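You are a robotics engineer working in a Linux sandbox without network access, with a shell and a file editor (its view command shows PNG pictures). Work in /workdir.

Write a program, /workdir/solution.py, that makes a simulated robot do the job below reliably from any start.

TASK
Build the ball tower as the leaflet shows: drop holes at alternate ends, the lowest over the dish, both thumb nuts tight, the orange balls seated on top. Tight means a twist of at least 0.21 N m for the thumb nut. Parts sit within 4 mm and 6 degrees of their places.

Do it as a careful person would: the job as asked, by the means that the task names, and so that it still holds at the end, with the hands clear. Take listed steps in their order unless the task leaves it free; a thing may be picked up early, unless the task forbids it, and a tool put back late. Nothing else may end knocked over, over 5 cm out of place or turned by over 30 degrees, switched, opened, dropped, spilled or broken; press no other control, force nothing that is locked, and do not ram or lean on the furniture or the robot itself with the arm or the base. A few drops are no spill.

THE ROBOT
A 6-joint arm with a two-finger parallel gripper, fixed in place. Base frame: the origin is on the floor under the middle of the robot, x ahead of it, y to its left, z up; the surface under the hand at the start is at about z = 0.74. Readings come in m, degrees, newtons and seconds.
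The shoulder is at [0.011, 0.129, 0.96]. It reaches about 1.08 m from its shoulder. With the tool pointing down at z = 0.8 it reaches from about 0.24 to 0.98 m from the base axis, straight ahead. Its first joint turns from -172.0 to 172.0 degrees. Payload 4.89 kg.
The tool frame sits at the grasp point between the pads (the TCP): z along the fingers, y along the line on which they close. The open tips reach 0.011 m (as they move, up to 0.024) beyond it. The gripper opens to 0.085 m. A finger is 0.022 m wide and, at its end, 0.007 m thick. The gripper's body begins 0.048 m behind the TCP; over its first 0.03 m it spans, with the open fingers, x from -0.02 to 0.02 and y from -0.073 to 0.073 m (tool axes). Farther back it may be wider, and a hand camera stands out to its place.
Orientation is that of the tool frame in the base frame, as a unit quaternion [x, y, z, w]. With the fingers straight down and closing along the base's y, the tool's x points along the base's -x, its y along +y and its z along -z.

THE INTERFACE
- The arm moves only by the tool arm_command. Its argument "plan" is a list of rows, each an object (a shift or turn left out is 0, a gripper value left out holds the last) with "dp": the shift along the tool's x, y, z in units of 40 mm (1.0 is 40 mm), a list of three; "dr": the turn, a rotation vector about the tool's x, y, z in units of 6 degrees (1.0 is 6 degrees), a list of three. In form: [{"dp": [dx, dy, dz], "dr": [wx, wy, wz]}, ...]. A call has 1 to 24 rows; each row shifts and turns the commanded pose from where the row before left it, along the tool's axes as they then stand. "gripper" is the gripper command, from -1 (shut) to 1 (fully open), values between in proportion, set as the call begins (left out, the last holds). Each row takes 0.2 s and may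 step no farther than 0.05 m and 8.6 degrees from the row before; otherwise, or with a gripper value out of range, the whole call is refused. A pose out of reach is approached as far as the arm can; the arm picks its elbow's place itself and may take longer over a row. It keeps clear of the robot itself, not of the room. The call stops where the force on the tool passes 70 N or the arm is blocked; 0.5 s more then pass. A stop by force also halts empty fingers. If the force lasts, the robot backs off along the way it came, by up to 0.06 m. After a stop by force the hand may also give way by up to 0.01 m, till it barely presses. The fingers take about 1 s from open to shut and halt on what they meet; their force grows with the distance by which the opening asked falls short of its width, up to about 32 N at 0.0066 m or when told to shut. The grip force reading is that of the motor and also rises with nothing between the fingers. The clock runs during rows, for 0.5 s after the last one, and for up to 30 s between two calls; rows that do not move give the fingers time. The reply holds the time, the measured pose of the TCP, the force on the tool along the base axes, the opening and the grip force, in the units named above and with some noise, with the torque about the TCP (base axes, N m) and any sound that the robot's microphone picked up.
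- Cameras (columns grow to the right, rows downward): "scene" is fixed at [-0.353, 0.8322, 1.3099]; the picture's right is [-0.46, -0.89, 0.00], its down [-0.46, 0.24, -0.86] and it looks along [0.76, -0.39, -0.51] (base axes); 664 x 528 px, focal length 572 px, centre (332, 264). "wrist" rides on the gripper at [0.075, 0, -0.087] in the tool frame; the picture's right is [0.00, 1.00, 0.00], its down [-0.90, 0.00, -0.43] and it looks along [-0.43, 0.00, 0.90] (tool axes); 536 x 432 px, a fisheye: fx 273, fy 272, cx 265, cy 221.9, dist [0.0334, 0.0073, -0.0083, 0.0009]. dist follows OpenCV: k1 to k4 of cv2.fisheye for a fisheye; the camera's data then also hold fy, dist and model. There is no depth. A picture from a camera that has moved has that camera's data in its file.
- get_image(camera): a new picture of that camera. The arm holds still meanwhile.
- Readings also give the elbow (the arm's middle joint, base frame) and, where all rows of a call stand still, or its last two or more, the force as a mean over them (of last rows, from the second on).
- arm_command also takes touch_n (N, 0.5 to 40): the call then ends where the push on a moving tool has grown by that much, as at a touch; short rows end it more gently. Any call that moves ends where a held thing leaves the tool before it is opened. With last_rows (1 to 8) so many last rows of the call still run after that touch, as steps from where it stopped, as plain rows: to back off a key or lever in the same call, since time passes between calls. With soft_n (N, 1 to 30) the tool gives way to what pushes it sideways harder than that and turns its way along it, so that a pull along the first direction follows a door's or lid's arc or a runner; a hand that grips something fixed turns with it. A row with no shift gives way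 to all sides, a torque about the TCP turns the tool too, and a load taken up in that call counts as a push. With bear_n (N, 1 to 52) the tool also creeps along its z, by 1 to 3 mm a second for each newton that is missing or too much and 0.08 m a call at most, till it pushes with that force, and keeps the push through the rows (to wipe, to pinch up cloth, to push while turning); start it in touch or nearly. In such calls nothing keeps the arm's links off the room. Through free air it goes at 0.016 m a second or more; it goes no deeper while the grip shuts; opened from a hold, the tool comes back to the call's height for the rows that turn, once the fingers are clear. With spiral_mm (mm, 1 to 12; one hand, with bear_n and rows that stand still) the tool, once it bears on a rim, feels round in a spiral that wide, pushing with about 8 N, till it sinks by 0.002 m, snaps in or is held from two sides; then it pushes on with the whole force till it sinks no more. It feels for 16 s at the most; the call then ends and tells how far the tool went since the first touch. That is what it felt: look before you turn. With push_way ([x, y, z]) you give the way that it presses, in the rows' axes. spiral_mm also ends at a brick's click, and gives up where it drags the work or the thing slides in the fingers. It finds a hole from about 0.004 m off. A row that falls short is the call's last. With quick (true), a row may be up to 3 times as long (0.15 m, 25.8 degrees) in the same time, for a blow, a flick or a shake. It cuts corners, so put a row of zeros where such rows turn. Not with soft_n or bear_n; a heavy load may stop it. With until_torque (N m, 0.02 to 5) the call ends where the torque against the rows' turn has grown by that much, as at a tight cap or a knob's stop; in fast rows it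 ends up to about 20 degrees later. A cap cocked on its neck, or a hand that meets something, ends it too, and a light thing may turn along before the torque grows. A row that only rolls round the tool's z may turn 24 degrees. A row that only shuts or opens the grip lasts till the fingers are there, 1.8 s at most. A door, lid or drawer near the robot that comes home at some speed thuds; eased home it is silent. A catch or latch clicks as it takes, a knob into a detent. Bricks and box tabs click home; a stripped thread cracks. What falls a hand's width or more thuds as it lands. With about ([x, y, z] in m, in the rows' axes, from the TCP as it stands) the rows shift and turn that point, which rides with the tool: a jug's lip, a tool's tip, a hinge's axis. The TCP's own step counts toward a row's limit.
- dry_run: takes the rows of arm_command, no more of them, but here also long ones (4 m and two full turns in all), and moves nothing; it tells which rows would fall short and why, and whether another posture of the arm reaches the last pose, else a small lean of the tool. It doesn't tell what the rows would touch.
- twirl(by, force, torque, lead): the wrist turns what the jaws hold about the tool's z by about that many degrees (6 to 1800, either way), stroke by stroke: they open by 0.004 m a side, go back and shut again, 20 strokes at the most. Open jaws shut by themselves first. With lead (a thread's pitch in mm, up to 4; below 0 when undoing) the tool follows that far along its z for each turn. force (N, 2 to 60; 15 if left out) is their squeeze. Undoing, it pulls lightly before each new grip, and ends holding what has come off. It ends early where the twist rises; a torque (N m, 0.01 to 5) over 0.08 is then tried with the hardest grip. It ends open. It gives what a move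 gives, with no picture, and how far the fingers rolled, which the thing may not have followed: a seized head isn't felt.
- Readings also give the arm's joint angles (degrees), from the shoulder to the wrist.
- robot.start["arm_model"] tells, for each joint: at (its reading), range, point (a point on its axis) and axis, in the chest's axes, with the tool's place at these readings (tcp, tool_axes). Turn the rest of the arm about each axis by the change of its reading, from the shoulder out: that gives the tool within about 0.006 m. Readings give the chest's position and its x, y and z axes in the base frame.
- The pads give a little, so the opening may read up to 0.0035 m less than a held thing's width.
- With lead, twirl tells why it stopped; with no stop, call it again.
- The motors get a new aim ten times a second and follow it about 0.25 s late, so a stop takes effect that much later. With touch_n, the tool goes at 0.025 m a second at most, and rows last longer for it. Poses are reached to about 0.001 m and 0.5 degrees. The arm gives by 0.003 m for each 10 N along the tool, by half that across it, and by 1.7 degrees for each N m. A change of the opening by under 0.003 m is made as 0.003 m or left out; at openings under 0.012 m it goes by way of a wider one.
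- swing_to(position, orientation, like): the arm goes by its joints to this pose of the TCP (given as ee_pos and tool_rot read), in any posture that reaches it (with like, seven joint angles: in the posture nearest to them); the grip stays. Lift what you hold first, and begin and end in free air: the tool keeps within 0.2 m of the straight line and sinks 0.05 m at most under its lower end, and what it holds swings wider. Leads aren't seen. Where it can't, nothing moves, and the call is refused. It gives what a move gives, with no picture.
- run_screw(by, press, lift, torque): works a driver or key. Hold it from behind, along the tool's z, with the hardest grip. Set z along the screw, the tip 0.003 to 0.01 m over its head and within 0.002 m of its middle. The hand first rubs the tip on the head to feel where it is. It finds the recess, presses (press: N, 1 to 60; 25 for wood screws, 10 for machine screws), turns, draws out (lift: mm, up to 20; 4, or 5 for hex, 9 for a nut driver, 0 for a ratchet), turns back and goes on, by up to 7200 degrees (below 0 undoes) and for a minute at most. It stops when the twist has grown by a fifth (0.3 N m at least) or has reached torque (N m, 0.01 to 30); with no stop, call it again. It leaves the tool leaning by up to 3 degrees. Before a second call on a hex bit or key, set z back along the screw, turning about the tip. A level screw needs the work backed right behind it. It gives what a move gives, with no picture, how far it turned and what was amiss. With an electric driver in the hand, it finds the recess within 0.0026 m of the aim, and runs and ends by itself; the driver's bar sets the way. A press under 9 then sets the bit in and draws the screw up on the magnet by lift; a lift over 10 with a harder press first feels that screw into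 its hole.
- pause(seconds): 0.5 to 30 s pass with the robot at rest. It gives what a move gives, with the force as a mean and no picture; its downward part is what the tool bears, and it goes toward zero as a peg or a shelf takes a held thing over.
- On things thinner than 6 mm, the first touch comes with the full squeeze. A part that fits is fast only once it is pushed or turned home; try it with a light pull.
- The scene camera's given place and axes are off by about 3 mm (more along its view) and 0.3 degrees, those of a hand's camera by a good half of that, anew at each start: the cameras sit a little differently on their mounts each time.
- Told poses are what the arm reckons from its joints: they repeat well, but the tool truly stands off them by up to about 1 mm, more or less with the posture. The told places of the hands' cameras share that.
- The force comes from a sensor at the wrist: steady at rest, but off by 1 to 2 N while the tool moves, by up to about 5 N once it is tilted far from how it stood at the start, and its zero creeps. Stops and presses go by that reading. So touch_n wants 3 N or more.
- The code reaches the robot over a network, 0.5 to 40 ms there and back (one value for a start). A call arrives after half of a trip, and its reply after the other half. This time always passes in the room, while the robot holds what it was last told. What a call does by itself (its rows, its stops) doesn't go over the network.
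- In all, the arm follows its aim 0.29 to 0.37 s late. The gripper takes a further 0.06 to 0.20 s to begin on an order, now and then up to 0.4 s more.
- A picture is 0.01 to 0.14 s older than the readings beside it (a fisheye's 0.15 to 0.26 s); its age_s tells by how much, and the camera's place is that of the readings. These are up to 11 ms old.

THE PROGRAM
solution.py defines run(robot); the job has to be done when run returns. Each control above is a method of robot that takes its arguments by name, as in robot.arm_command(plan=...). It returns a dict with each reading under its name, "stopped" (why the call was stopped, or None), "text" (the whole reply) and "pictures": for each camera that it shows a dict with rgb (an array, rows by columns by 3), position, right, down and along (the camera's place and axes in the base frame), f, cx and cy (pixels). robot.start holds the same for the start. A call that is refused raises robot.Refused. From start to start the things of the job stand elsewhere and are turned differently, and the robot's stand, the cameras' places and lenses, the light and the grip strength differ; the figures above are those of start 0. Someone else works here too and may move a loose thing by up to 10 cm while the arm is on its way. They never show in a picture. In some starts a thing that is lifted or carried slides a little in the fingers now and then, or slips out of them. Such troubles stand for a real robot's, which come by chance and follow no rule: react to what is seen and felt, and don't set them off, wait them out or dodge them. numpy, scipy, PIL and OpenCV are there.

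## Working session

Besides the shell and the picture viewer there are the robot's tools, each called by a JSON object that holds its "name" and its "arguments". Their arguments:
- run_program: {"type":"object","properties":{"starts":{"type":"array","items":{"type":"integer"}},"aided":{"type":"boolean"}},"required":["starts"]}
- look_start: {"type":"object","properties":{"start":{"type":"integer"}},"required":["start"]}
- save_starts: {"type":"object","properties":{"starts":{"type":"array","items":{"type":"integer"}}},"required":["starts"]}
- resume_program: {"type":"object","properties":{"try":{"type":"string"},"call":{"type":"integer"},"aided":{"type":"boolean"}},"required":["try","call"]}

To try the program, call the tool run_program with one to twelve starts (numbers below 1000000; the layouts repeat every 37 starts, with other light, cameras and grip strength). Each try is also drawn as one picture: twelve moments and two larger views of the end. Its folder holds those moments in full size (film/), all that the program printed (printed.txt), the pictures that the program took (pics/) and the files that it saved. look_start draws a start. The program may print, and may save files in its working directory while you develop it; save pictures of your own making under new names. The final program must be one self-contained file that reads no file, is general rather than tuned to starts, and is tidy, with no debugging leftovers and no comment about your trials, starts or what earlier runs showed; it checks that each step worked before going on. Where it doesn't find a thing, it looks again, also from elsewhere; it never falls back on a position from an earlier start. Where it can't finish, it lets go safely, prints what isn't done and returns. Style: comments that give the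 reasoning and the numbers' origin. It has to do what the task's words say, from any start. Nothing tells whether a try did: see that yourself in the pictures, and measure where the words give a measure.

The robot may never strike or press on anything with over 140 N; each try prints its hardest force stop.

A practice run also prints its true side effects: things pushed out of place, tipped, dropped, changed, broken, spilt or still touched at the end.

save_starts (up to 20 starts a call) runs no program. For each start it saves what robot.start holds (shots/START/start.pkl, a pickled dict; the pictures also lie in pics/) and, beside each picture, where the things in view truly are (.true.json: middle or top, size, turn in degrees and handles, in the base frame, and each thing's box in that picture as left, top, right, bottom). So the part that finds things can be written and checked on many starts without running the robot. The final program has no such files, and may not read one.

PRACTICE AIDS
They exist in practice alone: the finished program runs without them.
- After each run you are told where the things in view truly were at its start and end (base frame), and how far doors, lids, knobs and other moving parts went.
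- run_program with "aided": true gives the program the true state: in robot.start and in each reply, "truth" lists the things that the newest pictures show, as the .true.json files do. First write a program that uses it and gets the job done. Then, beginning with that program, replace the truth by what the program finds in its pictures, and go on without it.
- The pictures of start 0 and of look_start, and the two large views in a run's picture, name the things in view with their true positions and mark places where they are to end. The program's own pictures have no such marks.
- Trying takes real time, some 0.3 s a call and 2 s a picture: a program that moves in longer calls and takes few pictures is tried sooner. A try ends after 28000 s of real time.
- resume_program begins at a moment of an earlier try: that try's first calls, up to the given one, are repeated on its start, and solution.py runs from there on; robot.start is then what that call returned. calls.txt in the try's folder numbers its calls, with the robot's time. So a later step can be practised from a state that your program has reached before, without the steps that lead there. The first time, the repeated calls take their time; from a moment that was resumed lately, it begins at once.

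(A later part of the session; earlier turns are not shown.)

```bash
cd /workdir; cat src/a_head.py src/b_arm.py
```

```text
"""Builds the ball tower of the leaflet with one arm and its wrist camera."""
import copy
import itertools

import cv2
import numpy as np
from scipy import ndimage
from scipy.optimize import least_squares
from scipy.spatial.transform import Rotation

# Lengths are in metres and angles in degrees, in the robot's base frame.
# The kit's sizes were measured in rectified close-ups from the wrist camera.
TABLE = 0.74
# Flat-sided things: length, width and height. The leaflet's are those of its sloping face.
BOXES = {"base": (0.249, 0.079, 0.022), "ramp": (0.240, 0.034, 0.015), "bar": (0.240, 0.036, 0.028),
         "board": (0.190, 0.134, 0.008), "leaflet": (0.420, 0.300, 0.006)}
# Round things: radius and height.
ROUND = {"spacer": (0.009, 0.024), "nut": (0.014, 0.014), "dish": (0.0235, 0.016),
         "funnel": (0.026, 0.028), "ball": (0.0095, 0.019)}
ROD_X, ROD_RADIUS, ROD_TOP = 0.108, 0.004, TABLE + 0.223
PITCH = 1.25                        # of an M8 thread, in mm
THREAD_START = ROD_TOP - 0.011      # a nut slides on till its underside is here
THREAD_END = ROD_TOP - 0.0175       # here the rods grow thicker by a small step
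DROP_X = 0.068                      # of the ring on the base, and of a ramp's drop hole
FUNNEL_X, SEATS_X = 0.050, (-0.022, -0.062)
BAR_PLATE, LEAFLET_SLOPE = 0.008, 60.0
# The ramps from the bottom up, as in the leaflet, with their hues.
RAMPS = {"red": 2, "yellow": 46, "green": 130, "blue": 218}

KIT = {"base": 1, "ramp": 4, "bar": 1, "spacer": 8, "nut": 2, "dish": 1, "funnel": 1, "ball": 2}
OPEN = 0.085                        # the fingers' widest opening
TRAVEL = 1.06                       # TCP height at which a held part clears rods and leaflet
HOVER = 0.06                        # height from which the hand looks at a part before it takes it
# Arcs to take pictures from (radius, azimuths); the second set is for another look.
SWEEPS = [[(0.55, range(-48, 43, 18)), (0.8, range(39, -40, -13))],
          [(0.4, range(-60, 61, 20)), (0.64, range(54, -55, -12)), (0.82, range(-45, 46, 10))]]
# Where else to feel for a rod; its chamfer takes up about 1.3 mm, and wriggling 1 mm more.
SEARCH = np.array([(0, 0, 0), (0, 0, 0), (1, 0, 0), (-1, 0, 0), (0, 1, 0), (0, -1, 0)]) * 0.0016

UP = np.array([0.0, 0.0, 1.0])


class Failed(Exception):
    """The job cannot go on; the text says why."""


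class Mishap(Failed):
    """Something went wrong that a fresh look and another go may mend."""


def turn(vector):
    """Rotation matrix of a rotation vector in degrees."""
    return Rotation.from_rotvec(vector, degrees=True).as_matrix()


def turn_between(a, b):
    """Rotation vector, in degrees and in a's axes, that takes frame a to frame b."""
    return Rotation.from_matrix(a.T @ b).as_rotvec(degrees=True)


def heading(angle):
    a = np.radians(angle)
    return np.stack([np.cos(a), np.sin(a), 0 * a], -1)


def bearing(vector):
    return np.degrees(np.arctan2(vector[1], vector[0]))


def wrap(angle):
    return (angle + 180) % 360 - 180


def unit(vector):
    return vector / np.maximum(np.linalg.norm(vector, axis=-1, keepdims=True), 1e-12)


def hand_frame(azimuth, lean=0.0, side=0.0):
    """Tool axes with the fingers down and the camera's side toward azimuth.

    A positive lean tips the hand's body toward the camera's side, about the closing
    line; side tips it about the line across the pads.
    """
    x = heading(azimuth)
    return np.column_stack([x, np.cross(-UP, x), -UP]) @ turn([0, -lean, 0]) @ turn([side, 0, 0])


# --------------------------------------------------------------------------------------
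# The arm: kinematics, its bulk, and ways through free air
# --------------------------------------------------------------------------------------

class Kinematics:
    """Closed-form model of the six joints, in the posture that the arm starts in."""

    def __init__(self, start):
        model = start["arm_model"]
        points = np.array(model["point"]) + start["chest position"]
        tcp = np.array(model["tcp"]) + start["chest position"]
        across = np.array(model["axis"][1])
        tool_z = np.array(model["tool_axes"][2])
        self.origin = points[0]
        # Shoulder, elbow and wrist lie in parallel planes, each offset along "across".
        self.offsets = (points[[1, 3, 5]] - self.origin) @ across
        flat = points - np.outer((points - self.origin) @ across, across)
        self.upper = np.linalg.norm(flat[3] - flat[1])
        self.fore = np.linalg.norm(flat[4] - flat[3])
        self.hand = (tcp - points[5]) @ tool_z
        self.link = np.linalg.norm(tcp - self.hand * tool_z - points[5])
        self.limits = np.array(model["range"])[[0, 1, 3, 4, 5, 6]]
        # Keep off the joints' stops, and off the stretched elbow where the arm tracks badly.
        self.limits += [3, -3]
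        self.limits[2, 0] = 8

    def polar(self, point):
        """Distance and bearing of a point from the first joint's axis."""
        offset = np.asarray(point)[:2] - self.origin[:2]
        return np.hypot(*offset), bearing(offset)

    def at(self, radius, azimuth, height):
        return np.append(self.origin[:2], height) + radius * heading(azimuth)

    def joints(self, points, frames):
        """Joint angles for tool poses (n x 3, n x 3 x 3); rows of NaN where out of reach."""
        points, frames = np.reshape(points, (-1, 3)), np.reshape(frames, (-1, 3, 3))
        x, z = frames[:, :, 0], frames[:, :, 2]
        wrist = points - self.hand * z - self.origin
        with np.errstate(invalid="ignore"):
            yaw = np.arctan2(wrist[:, 1], wrist[:, 0]) - np.arcsin(self.offsets[2] / np.hypot(*wrist.T[:2]))
            radial, across = heading(np.degrees(yaw)), heading(np.degrees(yaw) + 90)
            link = unit(np.cross(z, across))
            end = wrist - self.link * link
            out, up = np.sum(end * radial, 1), end[:, 2]
            elbow = np.arccos((out ** 2 + up ** 2 - self.upper ** 2 - self.fore ** 2) / (2 * self.upper * self.fore))
            shoulder = np.arctan2(out, up) - np.arctan2(self.fore * np.sin(elbow), self.upper + self.fore * np.cos(elbow))
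            pitch = shoulder + elbow + np.arctan2(link[:, 2], np.sum(link * radial, 1))
            roll = np.arctan2(np.sum(np.cross(-link, x) * z, 1), -np.sum(link * x, 1))
            q = np.degrees(np.column_stack([yaw, shoulder, elbow, pitch, np.arccos(np.sum(z * across, 1)), roll]))
            q[~np.all((q >= self.limits[:, 0]) & (q <= self.limits[:, 1]), 1)] = np.nan
        return q

    def chain(self, q):
        """Shoulder, elbow and forearm's end (in the first joint's plane), across, link, TCP, frame."""
        q = np.reshape(q, (-1, 6))
        radial, across = heading(q[:, 0]), heading(q[:, 0] + 90)
        a = np.radians(q)[:, :, None]

        def along(angle):
            return np.sin(angle) * radial + np.cos(angle) * UP

        elbow = self.origin + self.upper * along(a[:, 1])
        end = elbow + self.fore * along(a[:, 1] + a[:, 2])
        link = along(a[:, 1] + a[:, 2] - a[:, 3] + np.pi / 2)
        z = np.cos(a[:, 4]) * across + np.sin(a[:, 4]) * np.cross(across, link)
        x = -np.cos(a[:, 5]) * link - np.sin(a[:, 5]) * np.cross(z, link)
        tcp = end + self.offsets[2] * across + self.link * link + self.hand * z
        return elbow, end, across, link, tcp, np.stack([x, np.cross(z, x), z], -1)

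    def pose(self, q):
        return self.chain(q)[-2:]

    def links(self, q):
        """Centres (n x m x 3) and radii of balls that cover the arm down to the flange."""
        elbow, end, across, link, _, _ = self.chain(q)
        shoulder_off, elbow_off, wrist_off = self.offsets
        balls = [(self.origin + t * (elbow - self.origin) + shoulder_off * across, 0.062) for t in np.linspace(0.5, 1, 6)]
        balls += [(elbow + off * across, 0.066) for off in np.linspace(elbow_off, shoulder_off + 0.03, 4)]
        balls += [(elbow + t * (end - elbow) + elbow_off * across, 0.062) for t in np.linspace(0.1, 1, 10)]
        balls += [(end + off * across, 0.06) for off in (-0.03, 0.04)]
        balls += [(end + off * across, 0.05) for off in (0.085, wrist_off)]
        balls += [(end + wrist_off * across + t * link, 0.05) for t in (-0.025, 0.05, 0.1, 0.12)]
        return np.stack([centre for centre, _ in balls], 1), np.array([radius for _, radius in balls])


def tip_reach(gap):
    """How far the finger tips stand beyond the TCP: they swing on links 57 mm long."""
    return 0.024 - 0.057 + np.sqrt(0.057 ** 2 - (gap / 2 - 0.005) ** 2)


def hand_balls(gap):
    """Balls (x, y, z, radius in the tool frame) that cover the hand at this opening."""
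    tip, half = tip_reach(gap), gap / 2
    finger = [(x, half + 0.0035, tip - 0.004, 0.004) for x in (-0.008, -0.003, 0.003, 0.008)]
    finger += [(x, half + 0.0055, tip - 0.013, 0.006) for x in (-0.006, 0.006)]
    finger += [(x, half + 0.008, tip - 0.025, 0.008) for x in (-0.005, 0.005)]
    finger += [(x, half + 0.014, tip - 0.043, 0.014) for x in (-0.005, 0.005)]
    finger += [(0, half / 2 + 0.035, -0.045, 0.019), (0, 0.052, -0.072, 0.022), (0, 0.02, -0.07, 0.023)]
    body = [(0, 0, z, 0.042) for z in (-0.11, -0.135, -0.16, -0.185, -0.215)] + [(0, 0, -0.242, 0.05)]
    camera = [(0.082, 0, -0.1, 0.028), (0.052, 0, -0.115, 0.018)]
    # Opposite the camera, a box stands out from the body.
    box = [(-0.044, y, z, 0.016) for y in (-0.009, 0.009) for z in (-0.091, -0.105, -0.119)] + [(-0.036, 0, -0.178, 0.011)]
    return np.array(finger + [(x, -y, z, r) for x, y, z, r in finger] + body + camera + box)


class Solid:
    """An obstacle: a box whose outline in its own x-y plane is widened by a radius."""

    def __init__(self, centre, frame, half, radius=0.0):
        self.centre, self.frame = np.asarray(centre, float), frame
        self.half, self.radius = np.asarray(half, float), radius
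        self.top = self.centre[2] + np.abs(frame[2]) @ self.half

    def distance(self, points):
        d = np.abs((points - self.centre) @ self.frame) - self.half
        plan = np.linalg.norm(np.maximum(d[..., :2], 0), axis=-1) + np.minimum(d[..., :2].max(-1), 0) - self.radius
        return np.hypot(np.maximum(plan, 0), np.maximum(d[..., 2], 0)) + np.minimum(np.maximum(plan, d[..., 2]), 0)


def clearance(kin, q, balls, solids):
    """Least distance to the solids, for each row of q, of the hand's balls and of the arm's links."""
    tcp, frames = kin.pose(q)
    hand = tcp[:, None] + np.einsum("nij,mj->nmi", frames, balls[:, :3])
    arm, radii = kin.links(q)
    # Finger tips work right down at the table, so only the bigger balls keep their distance from it.
    hand_gap = np.min(hand[..., 2] - balls[:, 3] - TABLE + 0.05 * (balls[:, 3] < 0.015), 1)
    arm_gap = (arm[..., 2] - radii - TABLE).min(1)
    for solid in solids:
        near = solid.distance(tcp) < (0.16 if solid.top < TABLE + 0.04 else 0.4)
        hand_gap[near] = np.minimum(hand_gap[near], (solid.distance(hand[near]) - balls[:, 3]).min(1))
        if solid.top > TABLE + 0.04:
            arm_gap = np.minimum(arm_gap, (solid.distance(arm) - radii).min(1))
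    return hand_gap, arm_gap


def joint_line(a, b, step=1.0):
    """Joint angles evenly from a to b; the wrist joints sweep less room per degree."""
    count = int(np.max(np.abs(b - a) * [1, 1, 1, 0.5, 0.5, 0.25]) / step) + 2
    return a + np.linspace(0, 1, count)[:, None] * (b - a)


def straight_line(p0, frame0, p1, frame1, step=0.008, turn_step=3.0):
    """Tool poses evenly along a straight line, both ends included."""
    spin = turn_between(frame0, frame1)
    count = int(max(np.linalg.norm(p1 - p0) / step, np.linalg.norm(spin) / turn_step)) + 2
    t = np.linspace(0, 1, count)[:, None]
    return p0 + t * (p1 - p0), frame0 @ turn(t * spin)


def route(kin, start, goal, balls, solids):
    """Joint angles to pass through from start to goal, or None. Long ways go over the top of things."""
    ends, frames = kin.pose([start, goal])
    end_gaps = np.minimum(*clearance(kin, np.array([start, goal]), balls, solids))

    def is_clear(a, b):
        path = joint_line(a, b)
        away = np.linalg.norm(kin.pose(path)[0][:, None] - ends, axis=2)
        # Moving, the arm lags and strays; near the two ends it is slow and may be as close as there.
        wanted = np.minimum(0.02, np.min(np.minimum(end_gaps, 0.012) - 0.004 + 0.08 * away, 1))
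        return np.all(np.minimum(*clearance(kin, path, balls, solids)) > wanted)

    if (np.hypot(*(ends[0] - ends[1])[:2]) < 0.05 or ends[:, 2].min() > TRAVEL - 0.06) and is_clear(start, goal):
        return [goal]

    def ways_up(q, point, frame):
        radius, azimuth = kin.polar(point)
        upright = hand_frame(bearing(np.cross(frame[:, 1], -UP)))
        for back, rise, aside in itertools.product((0, 0.05, 0.1, 0.18, 0.3), (0, 0.06), (0, 8, -8, 16, -16)):
            for axes in (frame, upright):
                above = kin.joints(kin.at(radius - back, azimuth + aside, TRAVEL + rise), turn([0, 0, aside]) @ axes)[0]
                if not np.isnan(above[0]) and is_clear(q, above):
                    yield above

    for count in (1, 12):
        firsts, lasts = (list(itertools.islice(ways_up(*end), count)) for end in zip((start, goal), ends, frames))
        for first, last in itertools.product(firsts, lasts):
            if is_clear(first, last):
                return [first] * int(ends[0, 2] < TRAVEL - 0.06 or not is_clear(start, last)) + [last, goal]
            points, axes = kin.pose((first + last) / 2)
            middle = kin.joints(kin.at(0.55, kin.polar(points[0])[1], TRAVEL + 0.08), axes)[0]
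            if not np.isnan(middle[0]) and is_clear(first, middle) and is_clear(middle, last):
                return [first, middle, last, goal]
    return None


class Arm:
    """Moves the tool and keeps the latest readings."""

    def __init__(self, robot):
        self.robot, self.kin = robot, Kinematics(robot.start)
        self.note(robot.start)

    def note(self, reply):
        self.reply = reply
        self.p = np.array(reply["ee_pos"])
        self.frame = Rotation.from_quat(reply["tool_rot"]).as_matrix()
        self.q = np.array(reply["joint angles"])[[0, 1, 3, 4, 5, 6]]
        self.gap, self.stopped = reply["finger_gap"], reply["stopped"]
        self.force = np.array(reply.get("mean force", reply["contact_force"]))
        self.torque = np.array(reply["torque"])
        return reply

    def follow(self, points, frames, still=0, gap=None, **options):
        """One row to each pose in turn, then rows that stand still. False if a call was stopped."""
        rows, p, frame = [], self.p, self.frame
        for point, goal in zip(points, frames):
            rows.append({"dp": list(frame.T @ (point - p) / 0.04), "dr": list(turn_between(frame, goal) / 6)})
            p, frame = point, goal
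        rows += [{"dp": [0, 0, 0]}] * still
        if gap is not None:
            options["gripper"] = float(np.clip(2 * gap / OPEN - 1, -1, 1))
        for chunk in np.array_split(np.arange(len(rows)), (len(rows) + 23) // 24):
            self.note(self.robot.arm_command(plan=[rows[i] for i in chunk], **options))
            if self.stopped:
                return False
        return True

    def line(self, point, frame=None, step=0.03, **options):
        frame = self.frame if frame is None else frame
        points, frames = straight_line(self.p, self.frame, np.asarray(point, float), frame, step, 6.0)
        return self.follow(points[1:], frames[1:], **options)

    def through(self, path, step=0.042, **options):
        """Along a path of joint angles, easing in and out."""
        points, frames = self.kin.pose(path)
        # The model and the arm's own reckoning differ a little; fade that out along the way.
        points += np.linspace(1, 0, len(path))[:, None] * (self.p - points[0])
        turns = Rotation.from_matrix(frames[:-1].transpose(0, 2, 1) @ frames[1:]).magnitude()
        # Sinking at 0.055 m a second, a hand that met a rod's top would stay under 140 N.
        sinking = -np.diff(points[:, 2]) * (points[1:, 2] < TRAVEL - 0.02)
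        cost = np.maximum.reduce([np.linalg.norm(np.diff(points, axis=0), axis=1) / step, np.degrees(turns) / 7.2,
                                  np.abs(np.diff(path, axis=0)).max(1) / 9.0, sinking / 0.011])
        done = np.concatenate([[0], np.cumsum(cost + 1e-9)])
        speeds = np.ones(int(done[-1]) + 2)
        speeds[[0, -1]] = 0.5
        marks = np.cumsum(speeds) / speeds.sum() * done[-1]
        at = [np.column_stack([np.interp(marks, done, column) for column in table.T]) for table in (points, path)]
        return self.follow(at[0], self.kin.pose(at[1])[1], **options)

    def wait(self, rows=3, **options):
        return self.follow([], [], still=rows, **options)
```

```bash
cd /workdir; cat src/c_vision.py
```

```text
# --------------------------------------------------------------------------------------
# Pictures, outlines of the parts, and fitting the one to the other
# --------------------------------------------------------------------------------------

def camera_axes(picture):
    return np.column_stack([picture["right"], picture["down"], picture["along"]])


class Mount:
    """How the wrist camera sits in the tool's frame: as told, and how far that is off."""

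    def __init__(self, picture, tcp, frame):
        self.told_place, self.told_axes = (picture["position"] - tcp) @ frame, frame.T @ camera_axes(picture)
        self.set(np.zeros(6))

    def set(self, error):
        self.error = error
        self.place, self.axes = self.told_place + self.told_axes @ error[:3], self.told_axes @ turn(error[3:])


class View:
    """A wrist picture. The camera is placed by the TCP's reading, so that what it sees and where
    the hand goes share the same errors; only its axes are told more finely than the tool's."""

    def __init__(self, picture, tcp, gap, mount):
        self.data, self.mount = picture, mount
        self.tcp, self.frame = tcp, camera_axes(picture) @ mount.told_axes.T
        self.image = cv2.GaussianBlur(picture["rgb"].astype(np.float32), (0, 0), 0.6)
        self.free = self.unhidden(gap)
        # The share of each pixel's surroundings that is burnt out to white.
        self.glare = cv2.blur(np.float32(self.image.min(2) > 244), (25, 25))

    @property
    def eye(self):
        return self.tcp + self.frame @ self.mount.place

    @property
    def axes(self):
        return self.frame @ self.mount.axes

    def project(self, points):
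        """Pixels of points, by OpenCV's fisheye model."""
        d = self.data
        local = (points - self.eye) @ self.axes
        radius = np.hypot(local[..., 0], local[..., 1])
        angle = np.minimum(np.arctan2(radius, local[..., 2]), 1.4)
        scale = angle * np.polyval([*d["dist"][::-1], 1], angle ** 2) / np.maximum(radius, 1e-9)
        return local[..., :2] * scale[..., None] * [d["f"], d["fy"]] + [d["cx"], d["cy"]]

    def unhidden(self, gap):
        """Mask of the pixels that show the room, not the hand or the lens's dark corners."""
        mask = np.zeros(self.image.shape[:2], np.uint8)
        cv2.circle(mask, (int(self.data["cx"]), int(self.data["cy"])), int(1.08 * self.data["f"]), 1, -1)
        mask[:3], mask[-3:], mask[:, :3], mask[:, -3:] = 0, 0, 0, 0
        tip, half = tip_reach(gap), gap / 2
        # Boxes round a finger, the links behind it, and the palm: x reach, y from and to, z from and to.
        boxes = [(0.0115, half, half + 0.009, tip - 0.04, tip), (0.009, half, half + 0.017, tip - 0.04, tip - 0.012),
                 (0.02, half - 0.002, half + 0.046, tip - 0.06, tip - 0.038),
                 (0.02, half / 2 - 0.004, 0.073, -0.07, tip - 0.056), (0.021, 0, 0.04, -0.07, -0.05)]
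        for (x, y0, y1, z0, z1), sign in itertools.product(boxes, (1, -1)):
            corners = np.array(list(itertools.product((-x, x), (sign * y0, sign * y1), (z0, z1))))
            pixels = self.project(self.tcp + corners @ self.frame.T)
            cv2.fillConvexPoly(mask, cv2.convexHull(np.int32(pixels + 0.5)), 0)
        return cv2.erode(mask, np.ones((3, 3), np.uint8))

    def without(self, solid):
        """This view with something in the foreground masked out."""
        twin = copy.copy(self)
        half = solid.half + [solid.radius + 0.001, solid.radius + 0.001, 0.001]
        if solid.radius:
            rim = np.vstack([arc(z * UP, half[0], 16)[:, :3] for z in (-half[2], half[2])])
        else:
            rim = np.array(list(itertools.product(np.linspace(-1, 1, 9), (-1, 1), (-1, 1)))) * half
        twin.free = self.free.copy()
        cv2.fillConvexPoly(twin.free, cv2.convexHull(np.int32(self.project(solid.centre + rim @ solid.frame.T) + 0.5)), 0)
        return twin

    def index(self, pixels):
        pixels = np.clip(pixels + 0.5, 0, np.array(self.free.shape[::-1]) - 1).astype(int)
        return pixels[..., 1], pixels[..., 0]

    def shows(self, pixels):
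        return self.free[self.index(pixels)] > 0

    def colours(self, pixels):
        flat = np.float32(pixels).reshape(-1, pixels.shape[-2], 2)
        return cv2.remap(self.image, flat, None, cv2.INTER_LINEAR).reshape(*pixels.shape[:-1], 3)


# An outline is a table with a row for each sample: the point, the direction along the
# edge, and its style: any edge, one that is darker on its left, a dark line or a bright line.
EDGE, HOLE, PRINT, RIM = range(4)


def segment(a, b, count, style=EDGE):
    a, b = np.array(a, float), np.array(b, float)
    points = a + ((np.arange(count) + 0.5) / count)[:, None] * (b - a)
    return np.column_stack([points, np.tile(unit(b - a), (count, 1)), np.full(count, style)])


def arc(centre, radius, count, style=EDGE, middle=0.0, span=360.0):
    angles = middle + span * ((np.arange(count) + 0.5) / count - 0.5)
    return np.column_stack([centre + radius * heading(angles), heading(angles + 90), np.full(count, style)])


def slab_outline(eye, size, thickness):
    """Top edges of a slab, and the bottom edges of those sides that the eye sees."""
    corners = np.array([(1, -1, 0), (1, 1, 0), (-1, 1, 0), (-1, -1, 0)]) / 2 * size + size[2] * UP
    rows = []
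    for a, b in zip(corners, np.roll(corners, -1, 0)):
        top = segment(a, b, int(np.linalg.norm(b - a) / 0.007) + 3)
        sight = eye - top[:, :3]
        # The angle that the side fills. Under 0.009 (2.5 px) its two edges blur into one.
        width = thickness * (sight @ np.cross(top[0, 3:6], UP)) / np.sum(sight ** 2, 1)
        bottom = top[width > 0.009]
        bottom[:, 2] -= thickness
        rows += [top[(width < 0.001) | (width > 0.009)], bottom]
    return np.vstack(rows)


def tube_outline(eye, radius, height, bore, count=24, style=HOLE):
    """A tube that stands on the origin: its two sides, its rims, and the bore's mouth."""
    toward, off = bearing(eye), np.hypot(*eye[:2])
    near = np.degrees(np.arccos(min(1, radius / max(off, 1e-6))))
    rows = []
    for z, facing in ((height, eye[2] - height), (0, -eye[2])):
        rise = facing / np.linalg.norm(eye - z * UP)
        if rise > 0.2:
            mouth = arc(z * UP, bore, count * 2 // 3, style)
            mouth[:, 3:6] *= 1 if z else -1
            rows += [arc(z * UP, radius, count), mouth]
        elif near > 30:
            rows.append(arc(z * UP, radius, count // 3, EDGE, toward, 1.5 * near))
    sides = int(height * off / np.linalg.norm(eye) / 0.003)
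    if near > 30 and sides:
        rows += [segment(foot, foot + height * UP, sides) for foot in radius * heading(toward + np.array([near, -near]))]
    return np.vstack(rows)


def ball_outline(eye, radius=0.0095):
    sight = eye - radius * UP
    axis = unit(sight)
    side = unit(np.cross(axis, [0.3, 1, 0]))
    frame = np.column_stack([side, np.cross(axis, side), axis])
    sine = radius / np.linalg.norm(sight)
    rows = arc(radius * sine * UP, radius * np.sqrt(1 - sine ** 2), 24)
    return np.column_stack([rows[:, :3] @ frame.T + radius * UP, rows[:, 3:6] @ frame.T, rows[:, 6]])


def ramp_outline(eye):
    top = BOXES["ramp"][2]
    rows = [slab_outline(eye, BOXES["ramp"], top)]
    rows += [arc([x, 0, top], 0.0044, 12, HOLE) for x in (-ROD_X, ROD_X)]
    # The channel: square at its shallow end, round about the drop hole.
    rows += [segment([-0.0845, 0.0105, top], [-0.0845, -0.0105, top], 6), arc([DROP_X, 0, top], 0.0105, 12, HOLE, 0, 170)]
    rows += [segment([-0.06, y, top], [DROP_X, y, top], 14) for y in (-0.0105, 0.0105)]
    return np.vstack(rows)


def bar_outline(eye):
    top = BOXES["bar"][2]
    holes = [(-ROD_X, 0.0043), (ROD_X, 0.0043), (FUNNEL_X, 0.014), (SEATS_X[0], 0.006), (SEATS_X[1], 0.006)]
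    return np.vstack([slab_outline(eye, BOXES["bar"], BAR_PLATE)]
                     + [arc([x, 0, top], radius, int(8 + 1200 * radius), HOLE) for x, radius in holes])


def base_outline(eye):
    top = BOXES["base"][2]
    return np.vstack([slab_outline(eye, BOXES["base"], top), arc([DROP_X, 0, top], 0.0264, 40, PRINT)])


def leaflet_outline(eye):
    """The leaflet's edges; its foot lies along x and it leans back toward y."""
    width, length, foot = BOXES["leaflet"]
    right, up = np.array([width / 2, 0, 0]), length * turn([LEAFLET_SLOPE, 0, 0])[:, 1]
    corners = np.array([-right, right, right + up, -right + up]) + foot * UP
    return np.vstack([segment(a, b, 25) for a, b in zip(corners, np.roll(corners, -1, 0))])


def nut_outline(eye):
    """Only the upper face: the lower edge is rounded and stands on a collar."""
    top = ROUND["nut"][1] * UP
    return np.vstack([arc(top, 0.0136, 32), arc(top, 0.0044, 20, HOLE)])


def rim_outline(eye, kind):
    """The white rim, 2.6 mm thick, of dish or funnel. From afar it is one line."""
    radius, height = ROUND[kind]
    if np.linalg.norm(eye) > 0.2:
        return arc(height * UP, radius - 0.0013, 40, RIM)
    outer = arc(height * UP, radius, 32, HOLE) * [1, 1, 1, -1, -1, -1, 1]
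    return np.vstack([outer, arc(height * UP, radius - 0.0026, 32, HOLE)])


def funnel_outline(eye):
    """The rim, and both ends of the spout's bore as far as the eye can look in."""
    def seen_through(rows, radius, height):
        crossing = rows[:, :3] + (eye - rows[:, :3]) * (height - rows[:, 2:3]) / (eye[2] - rows[:, 2:3])
        return rows[np.hypot(*crossing.T[:2]) < radius - 0.001]

    (radius, height), bore, throat = ROUND["funnel"], 0.0104, 0.009
    spout = arc(throat * UP, bore, 24)
    if np.linalg.norm(eye) < 0.2:
        spout = np.vstack([spout, seen_through(arc(0 * UP, bore, 32), bore, throat)])
    return np.vstack([rim_outline(eye, "funnel"), seen_through(spout, radius - 0.0026, height)])


OUTLINES = {
    "base": base_outline,
    "ramp": ramp_outline,
    "bar": bar_outline,
    "board": lambda eye: slab_outline(eye, BOXES["board"], BOXES["board"][2]),
    "leaflet": leaflet_outline,
    "spacer": lambda eye: tube_outline(eye, 0.0088, 0.024, 0.0044),
    "nut": nut_outline,
    "dish": lambda eye: rim_outline(eye, "dish"),
    "funnel": funnel_outline,
    "ball": ball_outline,
}


class Part:
    """A thing of the kit. Its origin is the middle of its underside; long parts lie along their x."""

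    def __init__(self, kind, origin, frame=np.eye(3), name=None):
        self.kind, self.name = kind, name or kind
        self.origin, self.frame = np.array(origin, float), frame
        self.match = 0.0

    def at(self, *local):
        return self.origin + np.array(local).squeeze() @ self.frame.T

    def moved(self, change, pivot=None):
        """A copy, shifted by change[:3] and turned by change[3:] (base axes) about a point."""
        pivot = self.centre if pivot is None else pivot
        spin = turn(change[3:])
        return self.carried(pivot + change[:3] - spin @ pivot, spin)

    def carried(self, point, frame):
        """Where a part that is given in the tool's frame is, with the tool at this pose."""
        twin = copy.copy(self)
        twin.origin, twin.frame = point + frame @ self.origin, frame @ self.frame
        return twin

    def in_tool(self, point, frame):
        return self.carried(-point @ frame, frame.T)

    @property
    def yaw(self):
        return bearing(self.frame[:, 0])

    @property
    def height(self):
        return (BOXES.get(self.kind) or ROUND[self.kind])[-1]

    @property
    def centre(self):
        return self.at(0, 0, self.height / 2)

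    @property
    def lying(self):
        return self.frame[2, 2] < 0.7

    def outline(self, eye):
        return OUTLINES[self.kind](eye)

    def solid(self):
        if self.kind == "leaflet":
            # The face, and the stand behind it as a thick slab.
            frame, half = self.frame @ turn([LEAFLET_SLOPE, 0, 0]), np.array([*BOXES["leaflet"][:2], 0.15]) / 2
            return Solid(self.at(0, 0, self.height) + frame @ (half * [0, 1, -1]), frame, half)
        if self.kind in ROUND:
            return Solid(self.centre, self.frame, [0, 0, self.height / 2], ROUND[self.kind][0])
        return Solid(self.centre, self.frame, np.array(BOXES[self.kind]) / 2)


class Tower(Part):
    """The base with its two rods, and the parts built onto it so far, in its own frame."""

    def __init__(self, base):
        super().__init__("base", base.origin, base.frame)
        self.built, self.rods_only = [], False

    @property
    def stack(self):
        return max([self.height] + [part.origin[2] + part.height for part in self.built
                                    if part.kind in ("spacer", "ramp", "bar")])

    def outline(self, eye):
        """The rods' upper ends, and the base's board and top level as far as the stack leaves them in sight."""
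        top, rows = ROD_TOP - TABLE, []
        for foot in np.array([[-ROD_X, 0, 0], [ROD_X, 0, 0]]):
            rows.append(arc(foot + top * UP, ROD_RADIUS - 0.001, 16))       # inside the tip's chamfer
            for side in foot + ROD_RADIUS * heading(bearing(eye - foot) + np.array([88, -88])):
                rows.append(segment(side + (top - 0.002) * UP, side + (top - 0.06) * UP, 12))
        rows = np.vstack(rows + [base_outline(eye)] * (not self.rods_only))
        sights = rows[:, None, :3] + np.linspace(0, 1, 60)[:, None] * (eye - rows[:, None, :3])
        hidden = np.any(np.all(np.abs(sights) < [0.122, 0.019, self.stack], -1), 1)
        rows = rows[~hidden | (self.stack <= self.height)]
        for level in [part for part in self.built if part.kind in BOXES and not self.rods_only][-1:]:
            own = level.outline((eye - level.origin) @ level.frame)
            own = np.column_stack([level.at(own[:, :3]), own[:, 3:6] @ level.frame.T, own[:, 6]])
            rows = np.vstack([rows, own[np.hypot(np.abs(own[:, 0]) - ROD_X, own[:, 1]) > 0.014]])
        return rows

    def solids(self):
        half = (ROD_TOP - TABLE) / 2
        rods = [Solid(self.at(x, 0, half), self.frame, [0, 0, half], ROD_RADIUS) for x in (-ROD_X, ROD_X)]
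        others = [part.carried(self.origin, self.frame).solid() for part in self.built
                  if part.kind in ("dish", "nut", "funnel", "ball")]
        return rods + others + [self.solid(), self.stack_solid()]

    def stack_solid(self):
        return Solid(self.at(0, 0, self.stack / 2), self.frame, [0.12, 0.018, self.stack / 2])


def find_edges(part, view, reach):
    """Looks for the part's outline within reach pixels of where it should be.

    Gives, for the samples in view: their places on the part, the edge's normal in the
    picture, the pixel where the edge was found, its distance in pixels, and its clarity (0 to 1).
    """
    rows = part.outline((view.eye - part.origin) @ part.frame)
    pixels = view.project(part.at(rows[:, :3]))
    along = unit(view.project(part.at(rows[:, :3] + 1e-4 * rows[:, 3:6])) - pixels)
    normal = along[:, ::-1] * [-1, 1]
    seen = view.shows(pixels + 2 * normal) & view.shows(pixels - 2 * normal)
    seen &= np.minimum(*(view.image[view.index(pixels + side * normal)].min(1) for side in (-2, 2))) < 246
    rows, pixels, normal = rows[seen], pixels[seen], normal[seen]
    if not len(rows):
        return np.zeros((0, 3)), normal, pixels, np.zeros(0), np.zeros(0)
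    steps = np.arange(-np.ceil(2 * reach) - 5, np.ceil(2 * reach) + 6) / 2
    probes = pixels[:, None] + steps[None, :, None] * normal[:, None]
    profile = view.colours(probes)
    slope = profile[:, 5:-3] - profile[:, 3:-5]
    dip = (profile[:, 8:] + profile[:, :-8]).mean(2) / 2 - profile[:, 4:-4].mean(2)
    strength = np.choose(np.int32(rows[:, 6:]), [np.sqrt(np.mean(slope ** 2, 2)), slope.mean(2), dip, -dip])
    strength = np.maximum(strength, 0) * view.shows(probes[:, 4:-4])
    steps = steps[4:-4]
    peak = (strength[:, 1:-1] >= strength[:, :-2]) & (strength[:, 1:-1] >= strength[:, 2:])
    best = 1 + np.argmax(peak * np.sqrt(strength[:, 1:-1]) * np.exp(-(steps[1:-1] / reach) ** 2), 1)
    index = np.arange(len(rows))
    before, top, after = (strength[index, best + k] for k in (-1, 0, 1))
    offset = steps[best] + np.clip(0.25 * (before - after) / np.minimum(before - 2 * top + after, -1e-6), -0.25, 0.25)
    # Grain alone gives slopes of about 2 grey levels a pixel, a plain edge 8 and more.
    clarity = np.clip((top - 2) / 6, 0, 1) * peak[index, best - 1]
    return rows[:, :3], normal, pixels + offset[:, None] * normal, offset, clarity


def misses(part, view, edges):
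    places, normal, found = edges[:3]
    return np.sum((view.project(part.at(places).reshape(-1, 3)) - found) * normal, 1)


def edge_weights(edges, reach):
    offset, clarity = edges[3:]
    return np.sqrt(clarity / (1 + (offset / (0.35 * reach)) ** 2))


def match(part, views):
    """The share of the outline that has a clear edge within about a pixel."""
    edges = [find_edges(part, view, 1.5) for view in views]
    hits = np.concatenate([e[4] * np.exp(-(e[3] / 0.9) ** 2) for e in edges])
    return hits.sum() / (len(hits) + 4)


# Ways in which a part may differ from a guess: one row for each, scaled by how much is likely.
ON_TABLE = np.diag([0.02, 0.02, 0, 0, 0, 10.0])[[0, 1, 5]]


def fit(part, views, freedom=ON_TABLE, reaches=(6, 4, 2.5, 1.5, 1.5), pivot=None):
    """Moves a copy of the part till its outline lies on the edges in the pictures."""
    amount = np.zeros(len(freedom))
    for reach in reaches:
        trials = [part.moved((amount + 1e-3 * nudge) @ freedom, pivot) for nudge in np.eye(len(freedom) + 1, len(freedom), -1)]
        rows = []
        for view in views:
            edges = find_edges(trials[0], view, reach)
            rows.append(np.column_stack([misses(trial, view, edges) for trial in trials]) * edge_weights(edges, reach)[:, None])
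        rows = np.vstack(rows)
        slopes = (rows[:, 1:] - rows[:, :1]) / 1e-3
        amount -= np.linalg.solve(slopes.T @ slopes + np.eye(len(amount)), slopes.T @ rows[:, 0] + amount)
    result = part.moved(amount @ freedom, pivot)
    result.match = match(result, views)
    return result


def calibrate(sightings, mount):
    """Fits the camera's mount together with the parts; sightings pairs each part with its views.

    The part is first fitted in each view alone, so that the right edges are taken however far
    the views disagree.
    """
    parts, edges = [part for part, _ in sightings], []
    for part, seen_in in sightings:
        alone = [(fit(part, [view]), view) for view in seen_in]
        edges.append([(view, find_edges(own, view, 1.5)) for own, view in alone if own.match > 0.65])
    spread = np.array([0.002] * 3 + [0.2] * 3)  # how far the told mount is said to be off

    def residuals(i, part):
        return np.concatenate([[]] + [edge_weights(e, 1.5) * misses(part, view, e) for view, e in edges[i]])

    def with_mount(change):
        mount.set(mount.error + change * spread)
        return [residuals(i, part) for i, part in enumerate(parts)]

    for tolerance in (100, 2, 1, 0.7):
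        now = with_mount(np.zeros(6))
        nudged = [with_mount(1e-2 * step) for step in np.diff(np.eye(7, 6, -1), axis=0)]
        with_mount(-1e-2 * np.eye(6)[5])
        # Samples along one edge err alike, so they count for less against what was told.
        normal, right = 9 * np.eye(6 + 3 * len(parts)), np.zeros(6 + 3 * len(parts))
        right[:6] = 9 * mount.error / spread
        for i, part in enumerate(parts):
            slopes = np.column_stack([row[i] - now[i] for row in nudged]
                                     + [residuals(i, part.moved(1e-2 * way)) - now[i] for way in ON_TABLE]) / 1e-2
            weighted = slopes.T / (1 + (now[i] / tolerance) ** 2)
            index = np.r_[:6, 6 + 3 * i:9 + 3 * i]
            normal[np.ix_(index, index)] += weighted @ slopes
            right[index] += weighted @ now[i]
        change = -np.linalg.solve(normal, right)
        parts = [part.moved(change[6 + 3 * i:9 + 3 * i] @ ON_TABLE) for i, part in enumerate(parts)]
        with_mount(change[:6])
    return parts
```

```bash
cd /workdir; cat src/d_find.py
```

```text
# --------------------------------------------------------------------------------------
# Finding things in a set of pictures
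# --------------------------------------------------------------------------------------

class TopView:
    """Pictures blended into a map of a level plane: its colours, and its edges' directions."""

    def __init__(self, views, height, cell=0.0015):
        self.height, self.cell = height, cell
        # Each picture serves for a square about the place that it is aimed at.
        aims = np.array([view.eye + (view.eye[2] - height) * view.axes[:, 2] * [0.7, 0.7, 0] for view in views])
        spans = np.array([[min(0.36, 1.5 * (view.eye[2] - height))] for view in views])
        self.corner = np.min(aims - spans, 0)[:2]
        size = self.index(np.max(aims + spans, 0)) + 2
        self.colour, self.edges = np.zeros((*size, 3), np.float32), np.zeros(size, np.complex64)
        self.weight = np.full(size, 1e-9, np.float32)
        for view, first, last in zip(views, self.index(aims - spans), self.index(aims + spans)):
            window = np.s_[first[0]:last[0], first[1]:last[1]]
            points = self.place(np.moveaxis(np.mgrid[window], 0, -1))
            pixels = view.project(points)
            colour = view.colours(pixels)
            # Steep sights count most: they show the least of the things' sides.
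            slant = np.sum((points - view.eye)[..., :2] ** 2, -1) / (view.eye[2] - height) ** 2
            weight = cv2.blur(cv2.erode(np.float32(view.shows(pixels)), np.ones((13, 13))), (9, 9))
            weight *= np.exp(-slant / 0.15 - 4 * view.glare[view.index(pixels)])
            level = np.log(cv2.GaussianBlur(colour, (0, 0), 0.7) + 20)
            # Squaring the gradient makes an edge the same whichever side is the brighter.
            square = np.mean((np.gradient(level, axis=0) + 1j * np.gradient(level, axis=1)) ** 2, 2)
            steep = np.sqrt(np.abs(square)) + 1e-9
            self.edges[window] += weight * square / steep ** 2 * np.clip((steep - 0.012) / 0.035, 0, 1)
            self.colour[window] += weight[..., None] * colour
            self.weight[window] += weight
        self.edges /= self.weight
        self.colour /= self.weight[..., None]

    def index(self, points):
        return np.int32((points[..., :2] - self.corner) / self.cell + 0.5)

    def place(self, index):
        return np.insert(self.corner + index * self.cell, 2, self.height, axis=-1)

    def search(self, pieces, yaws, count):
        """The best places (point, yaw, score) for a shape whose pieces all have to lie on edges."""
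        reach = max(np.hypot(rows[:, 0], rows[:, 1]).max() for rows in pieces)
        shrink = 3 if reach > 0.05 else 1
        field = ndimage.gaussian_filter(self.edges, 0.6 * shrink)[::shrink, ::shrink]
        (height, width), cell = field.shape, self.cell * shrink
        margin = int(reach / cell) + 2
        real, imaginary = np.pad(field.real, margin), np.pad(field.imag, margin)
        best, best_yaw = np.zeros(field.shape, np.float32), np.zeros(field.shape)
        for yaw in yaws:
            score, spin = 1.0, turn([0, 0, yaw]).T
            for rows in pieces:
                total = np.zeros(field.shape, np.float32)
                for (i, j, _), (x, y, _) in zip(np.int32(rows[:, :3] @ spin / cell + margin + 0.5), rows[:, 3:6] @ spin):
                    window = np.s_[i:i + height, j:j + width]
                    total += cv2.addWeighted(real[window], y * y - x * x, imaginary[window], -2 * x * y, 0)
                score = score * np.maximum(total / len(rows), 0.02)
            best_yaw[score > best] = yaw
            best = np.maximum(best, score)
        best **= 1 / len(pieces)
        peaks = np.argwhere((best == ndimage.maximum_filter(best, 9)) & (best > 0.1))
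        peaks = peaks[np.argsort(-best[tuple(peaks.T)])[:count]]
        return [(self.place(peak * shrink), best_yaw[tuple(peak)], best[tuple(peak)]) for peak in peaks]

    def table_colour(self):
        """Most of what is plain and right under the camera is table."""
        return np.median(self.colour[(self.weight > 0.3 * self.weight.max()) & (np.abs(self.edges) < 0.05)], 0)


def box_pieces(size):
    x, y = size[0] / 2, size[1] / 2
    return [segment([-x, y, 0], [x, y, 0], 14), segment([-x, -y, 0], [x, -y, 0], 14),
            np.vstack([segment([end, -y, 0], [end, y, 0], 4) for end in (-x, x)])]


def ring_pieces(radius):
    return [arc(0 * UP, radius, 8, EDGE, middle, 120) for middle in (0, 120, 240)]


def steepest(views, point, count=3):
    """The views that show a point best: from nearly above, and without glare."""
    showing = [view for view in views if view.shows(view.project(point))]
    return sorted(showing, key=lambda view: 0.3 * view.glare[view.index(view.project(point))] - unit(view.eye - point)[2])[:count]


def tint(part, places, views, white):
    """Hue (degrees), saturation and brightness, against the table's, of places on a part."""
    colours = []
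    for view in views:
        pixels = view.project(part.at(places))
        colours += list(view.colours(pixels[None])[0][view.shows(pixels)])
    colour = np.median(colours or [white], 0) / white
    return cv2.cvtColor(np.float32(colour)[None, None], cv2.COLOR_RGB2HSV)[0, 0]


def spot(x, z, radius):
    return arc([x, 0, z], radius, 12)[:, :3]


def fit_streak(part, views):
    """Fits a lying spacer. It mirrors the grey table, so it shows only by the gleam along its back."""
    groups = [segment([x, 0, 0], [x + 0.008, 0, 0], 4) for x in (-0.012, -0.004, 0.004)]
    groups += [segment([-0.012, y, 0], [0.012, y, 0], 4) for y in (-0.009, 0.009)]
    groups += [segment([x, -0.003, 0], [x, 0.003, 0], 4) for x in (-0.015, 0.015)]
    groups += [arc(0 * UP, 0.023, 4, EDGE, middle, 60) for middle in range(0, 360, 60)]
    places = np.vstack(groups)
    centre, yaw = part.centre, bearing(part.frame[:, 2])
    for step, turn_step in ((0.002, 6), (0.0007, 2)):
        poses = np.array(list(itertools.product(range(-3, 4), repeat=3))) * [step, step, turn_step] + [*centre[:2], yaw]
        points = (np.insert(poses[:, :2], 2, centre[2] + 0.007, axis=1)[:, None]
                  + places[:, :1] * heading(poses[:, 2:]) + places[:, 1:2] * heading(poses[:, 2:] + 90))
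        # In the blue channel the wooden tray, too, is darker than the gleam.
        level = np.log(np.stack([view.colours(view.project(points))[..., 2] for view in views]) + 10)
        level = level.reshape(len(views), len(poses), -1, 4).mean(-1)
        contrast = level[..., :3].min(-1) - level[..., 3:].max(-1)
        best = np.argmax((contrast + 2 * (level[..., :3].mean(-1) - level[..., 3:7].mean(-1))).mean(0))
        centre[:2], yaw = poses[best, :2], poses[best, 2]
    result = lying_spacer(centre, yaw)
    result.match = np.mean(np.clip(contrast[:, best] / 0.25, -1, 1))
    return result


def lying_spacer(point, yaw):
    radius, length = ROUND["spacer"]
    return Part("spacer", [*point[:2], TABLE + radius] - length / 2 * heading(yaw), turn([0, 0, yaw]) @ turn([0, 90, 0]))


def refit(part, views):
    """The part as these views show it, if it lies within a few pixels of where it was thought to."""
    if part.lying:
        return fit_streak(part, views)
    return fit(part, views, reaches=(16, 12, 8, 6, 4, 2.5) if part.kind == "leaflet" else (8, 5, 3, 2, 1.5, 1.5))


def looks_right(part, views, white):
    """Whether the colours, too, are those of this kind. Names a ramp after its hue."""
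    if part.kind == "ramp":
        hue, saturation, _ = tint(part, spot(0.093, part.height, 0.006), views, white)
        part.name = min(RAMPS, key=lambda name: abs(wrap(hue - RAMPS[name])))
        return saturation > 0.12
    if part.kind == "ball":
        hue, saturation, _ = tint(part, spot(0, part.height / 2, 0.004), views, white)
        return 10 < hue < 42 and saturation > 0.15 + tint(part, spot(0, 0, 0.016), views, white)[1]
    if part.kind == "leaflet":
        face = spot(0, 0, 0.1) @ turn([LEAFLET_SLOPE, 0, 0]).T + 0.12 * turn([LEAFLET_SLOPE, 0, 0])[:, 1]
        return part.match > 0.7 and tint(part, face, views, white)[2] > 1
    if part.lying:
        return tint(part, segment(0 * UP, part.height * UP, 12)[:, :3], views, white)[1] < 0.25
    if part.kind in ("spacer", "nut"):
        bore, face = (tint(part, spot(0, part.height, radius), views, white) for radius in (0.001, 0.0068))
        return bore[2] < 0.75 * face[2] and (part.kind == "nut" or face[1] < 0.25)
    if part.kind in ("dish", "funnel"):
        return tint(part, spot(0, part.height, 0.02), views, white)[1] < 0.25
    # Pale wood burns out to white in strong light, so it goes by its outline alone.
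    return part.match > 0.55


def guesses(kind, low, high, count):
    """Rough poses for a kind, from the top views at the low things' level and at the high ones'."""
    def on_table(point, yaw):
        return Part(kind, [*point[:2], TABLE], turn([0, 0, yaw]))

    if kind == "leaflet":
        foot = [segment([x, 0, 0], [x + 0.14, 0, 0], 8) for x in (-0.21, -0.07, 0.07)]
        return [[on_table(point, yaw + 180 * (heading(yaw + 90) @ point < 0))]
                for point, yaw, _ in low.search(foot, np.arange(0, 180, 2), 16)]
    if kind == "lying spacer":
        return [[lying_spacer(point, yaw)] for point, yaw, _ in low.search(box_pieces((0.023, 0.009)), np.arange(0, 180, 15), 120)]
    top = high if (BOXES.get(kind) or ROUND[kind])[-1] > 0.02 else low
    if kind in BOXES:
        return [[on_table(point, yaw), on_table(point, yaw + 180)]
                for point, yaw, _ in top.search(box_pieces(BOXES[kind]), np.arange(0, 180, 3), count + 6)]
    pieces = ring_pieces(ROUND[kind][0]) + (ring_pieces(0.0044) if kind in ("spacer", "nut") else [])
    return [[on_table(point, 0)] for point, _, _ in top.search(pieces, [0], 2 * count + 14)]


def find(wanted, views, known, agreeing=3):
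    """Finds up to so many things of each kind, apart from the known ones, best first.

    A find has to match in that many views at once, which rules out the leaflet's drawings.
    """
    low, high = TopView(views, TABLE + 0.012), TopView(views, TABLE + 0.025)
    white, found = low.table_colour(), []

    def taken(part):
        """Only the parts' tray has things on it."""
        return any(other.solid().distance(part.centre) < 0.004 for other in known + found if other.kind != "board")

    def set_down(part):
        for board in known + found:
            if board.kind == "board" and part.kind in ROUND and not part.lying:
                if board.solid().distance(part.origin + 0.001 * UP) < 0:
                    # A ball lies in one of the tray's holes.
                    part.origin[2] = TABLE + board.height - 0.0022 * (part.kind == "ball")
        return part

    for kind in sorted(wanted, key=["leaflet", "base", "board", "ramp", "bar", "funnel", "dish", "nut", "ball", "spacer"].index):
        missing = wanted[kind]
        for shape in [kind] + ["lying spacer"] * (kind == "spacer"):
            fitted = []
            for options in guesses(shape, low, high, missing) if missing else []:
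                seen_in = steepest(views, options[0].centre, 6 if kind == "leaflet" else agreeing)
                if seen_in and not taken(options[0]):
                    part = max((refit(set_down(option), seen_in) for option in options), key=lambda p: p.match)
                    if part.match > 0.45 and looks_right(part, seen_in, white):
                        fitted.append(part)
            for part in sorted(fitted, key=lambda p: -p.match):
                if missing and not taken(part):
                    found.append(part)
                    missing -= 1
    return found
```

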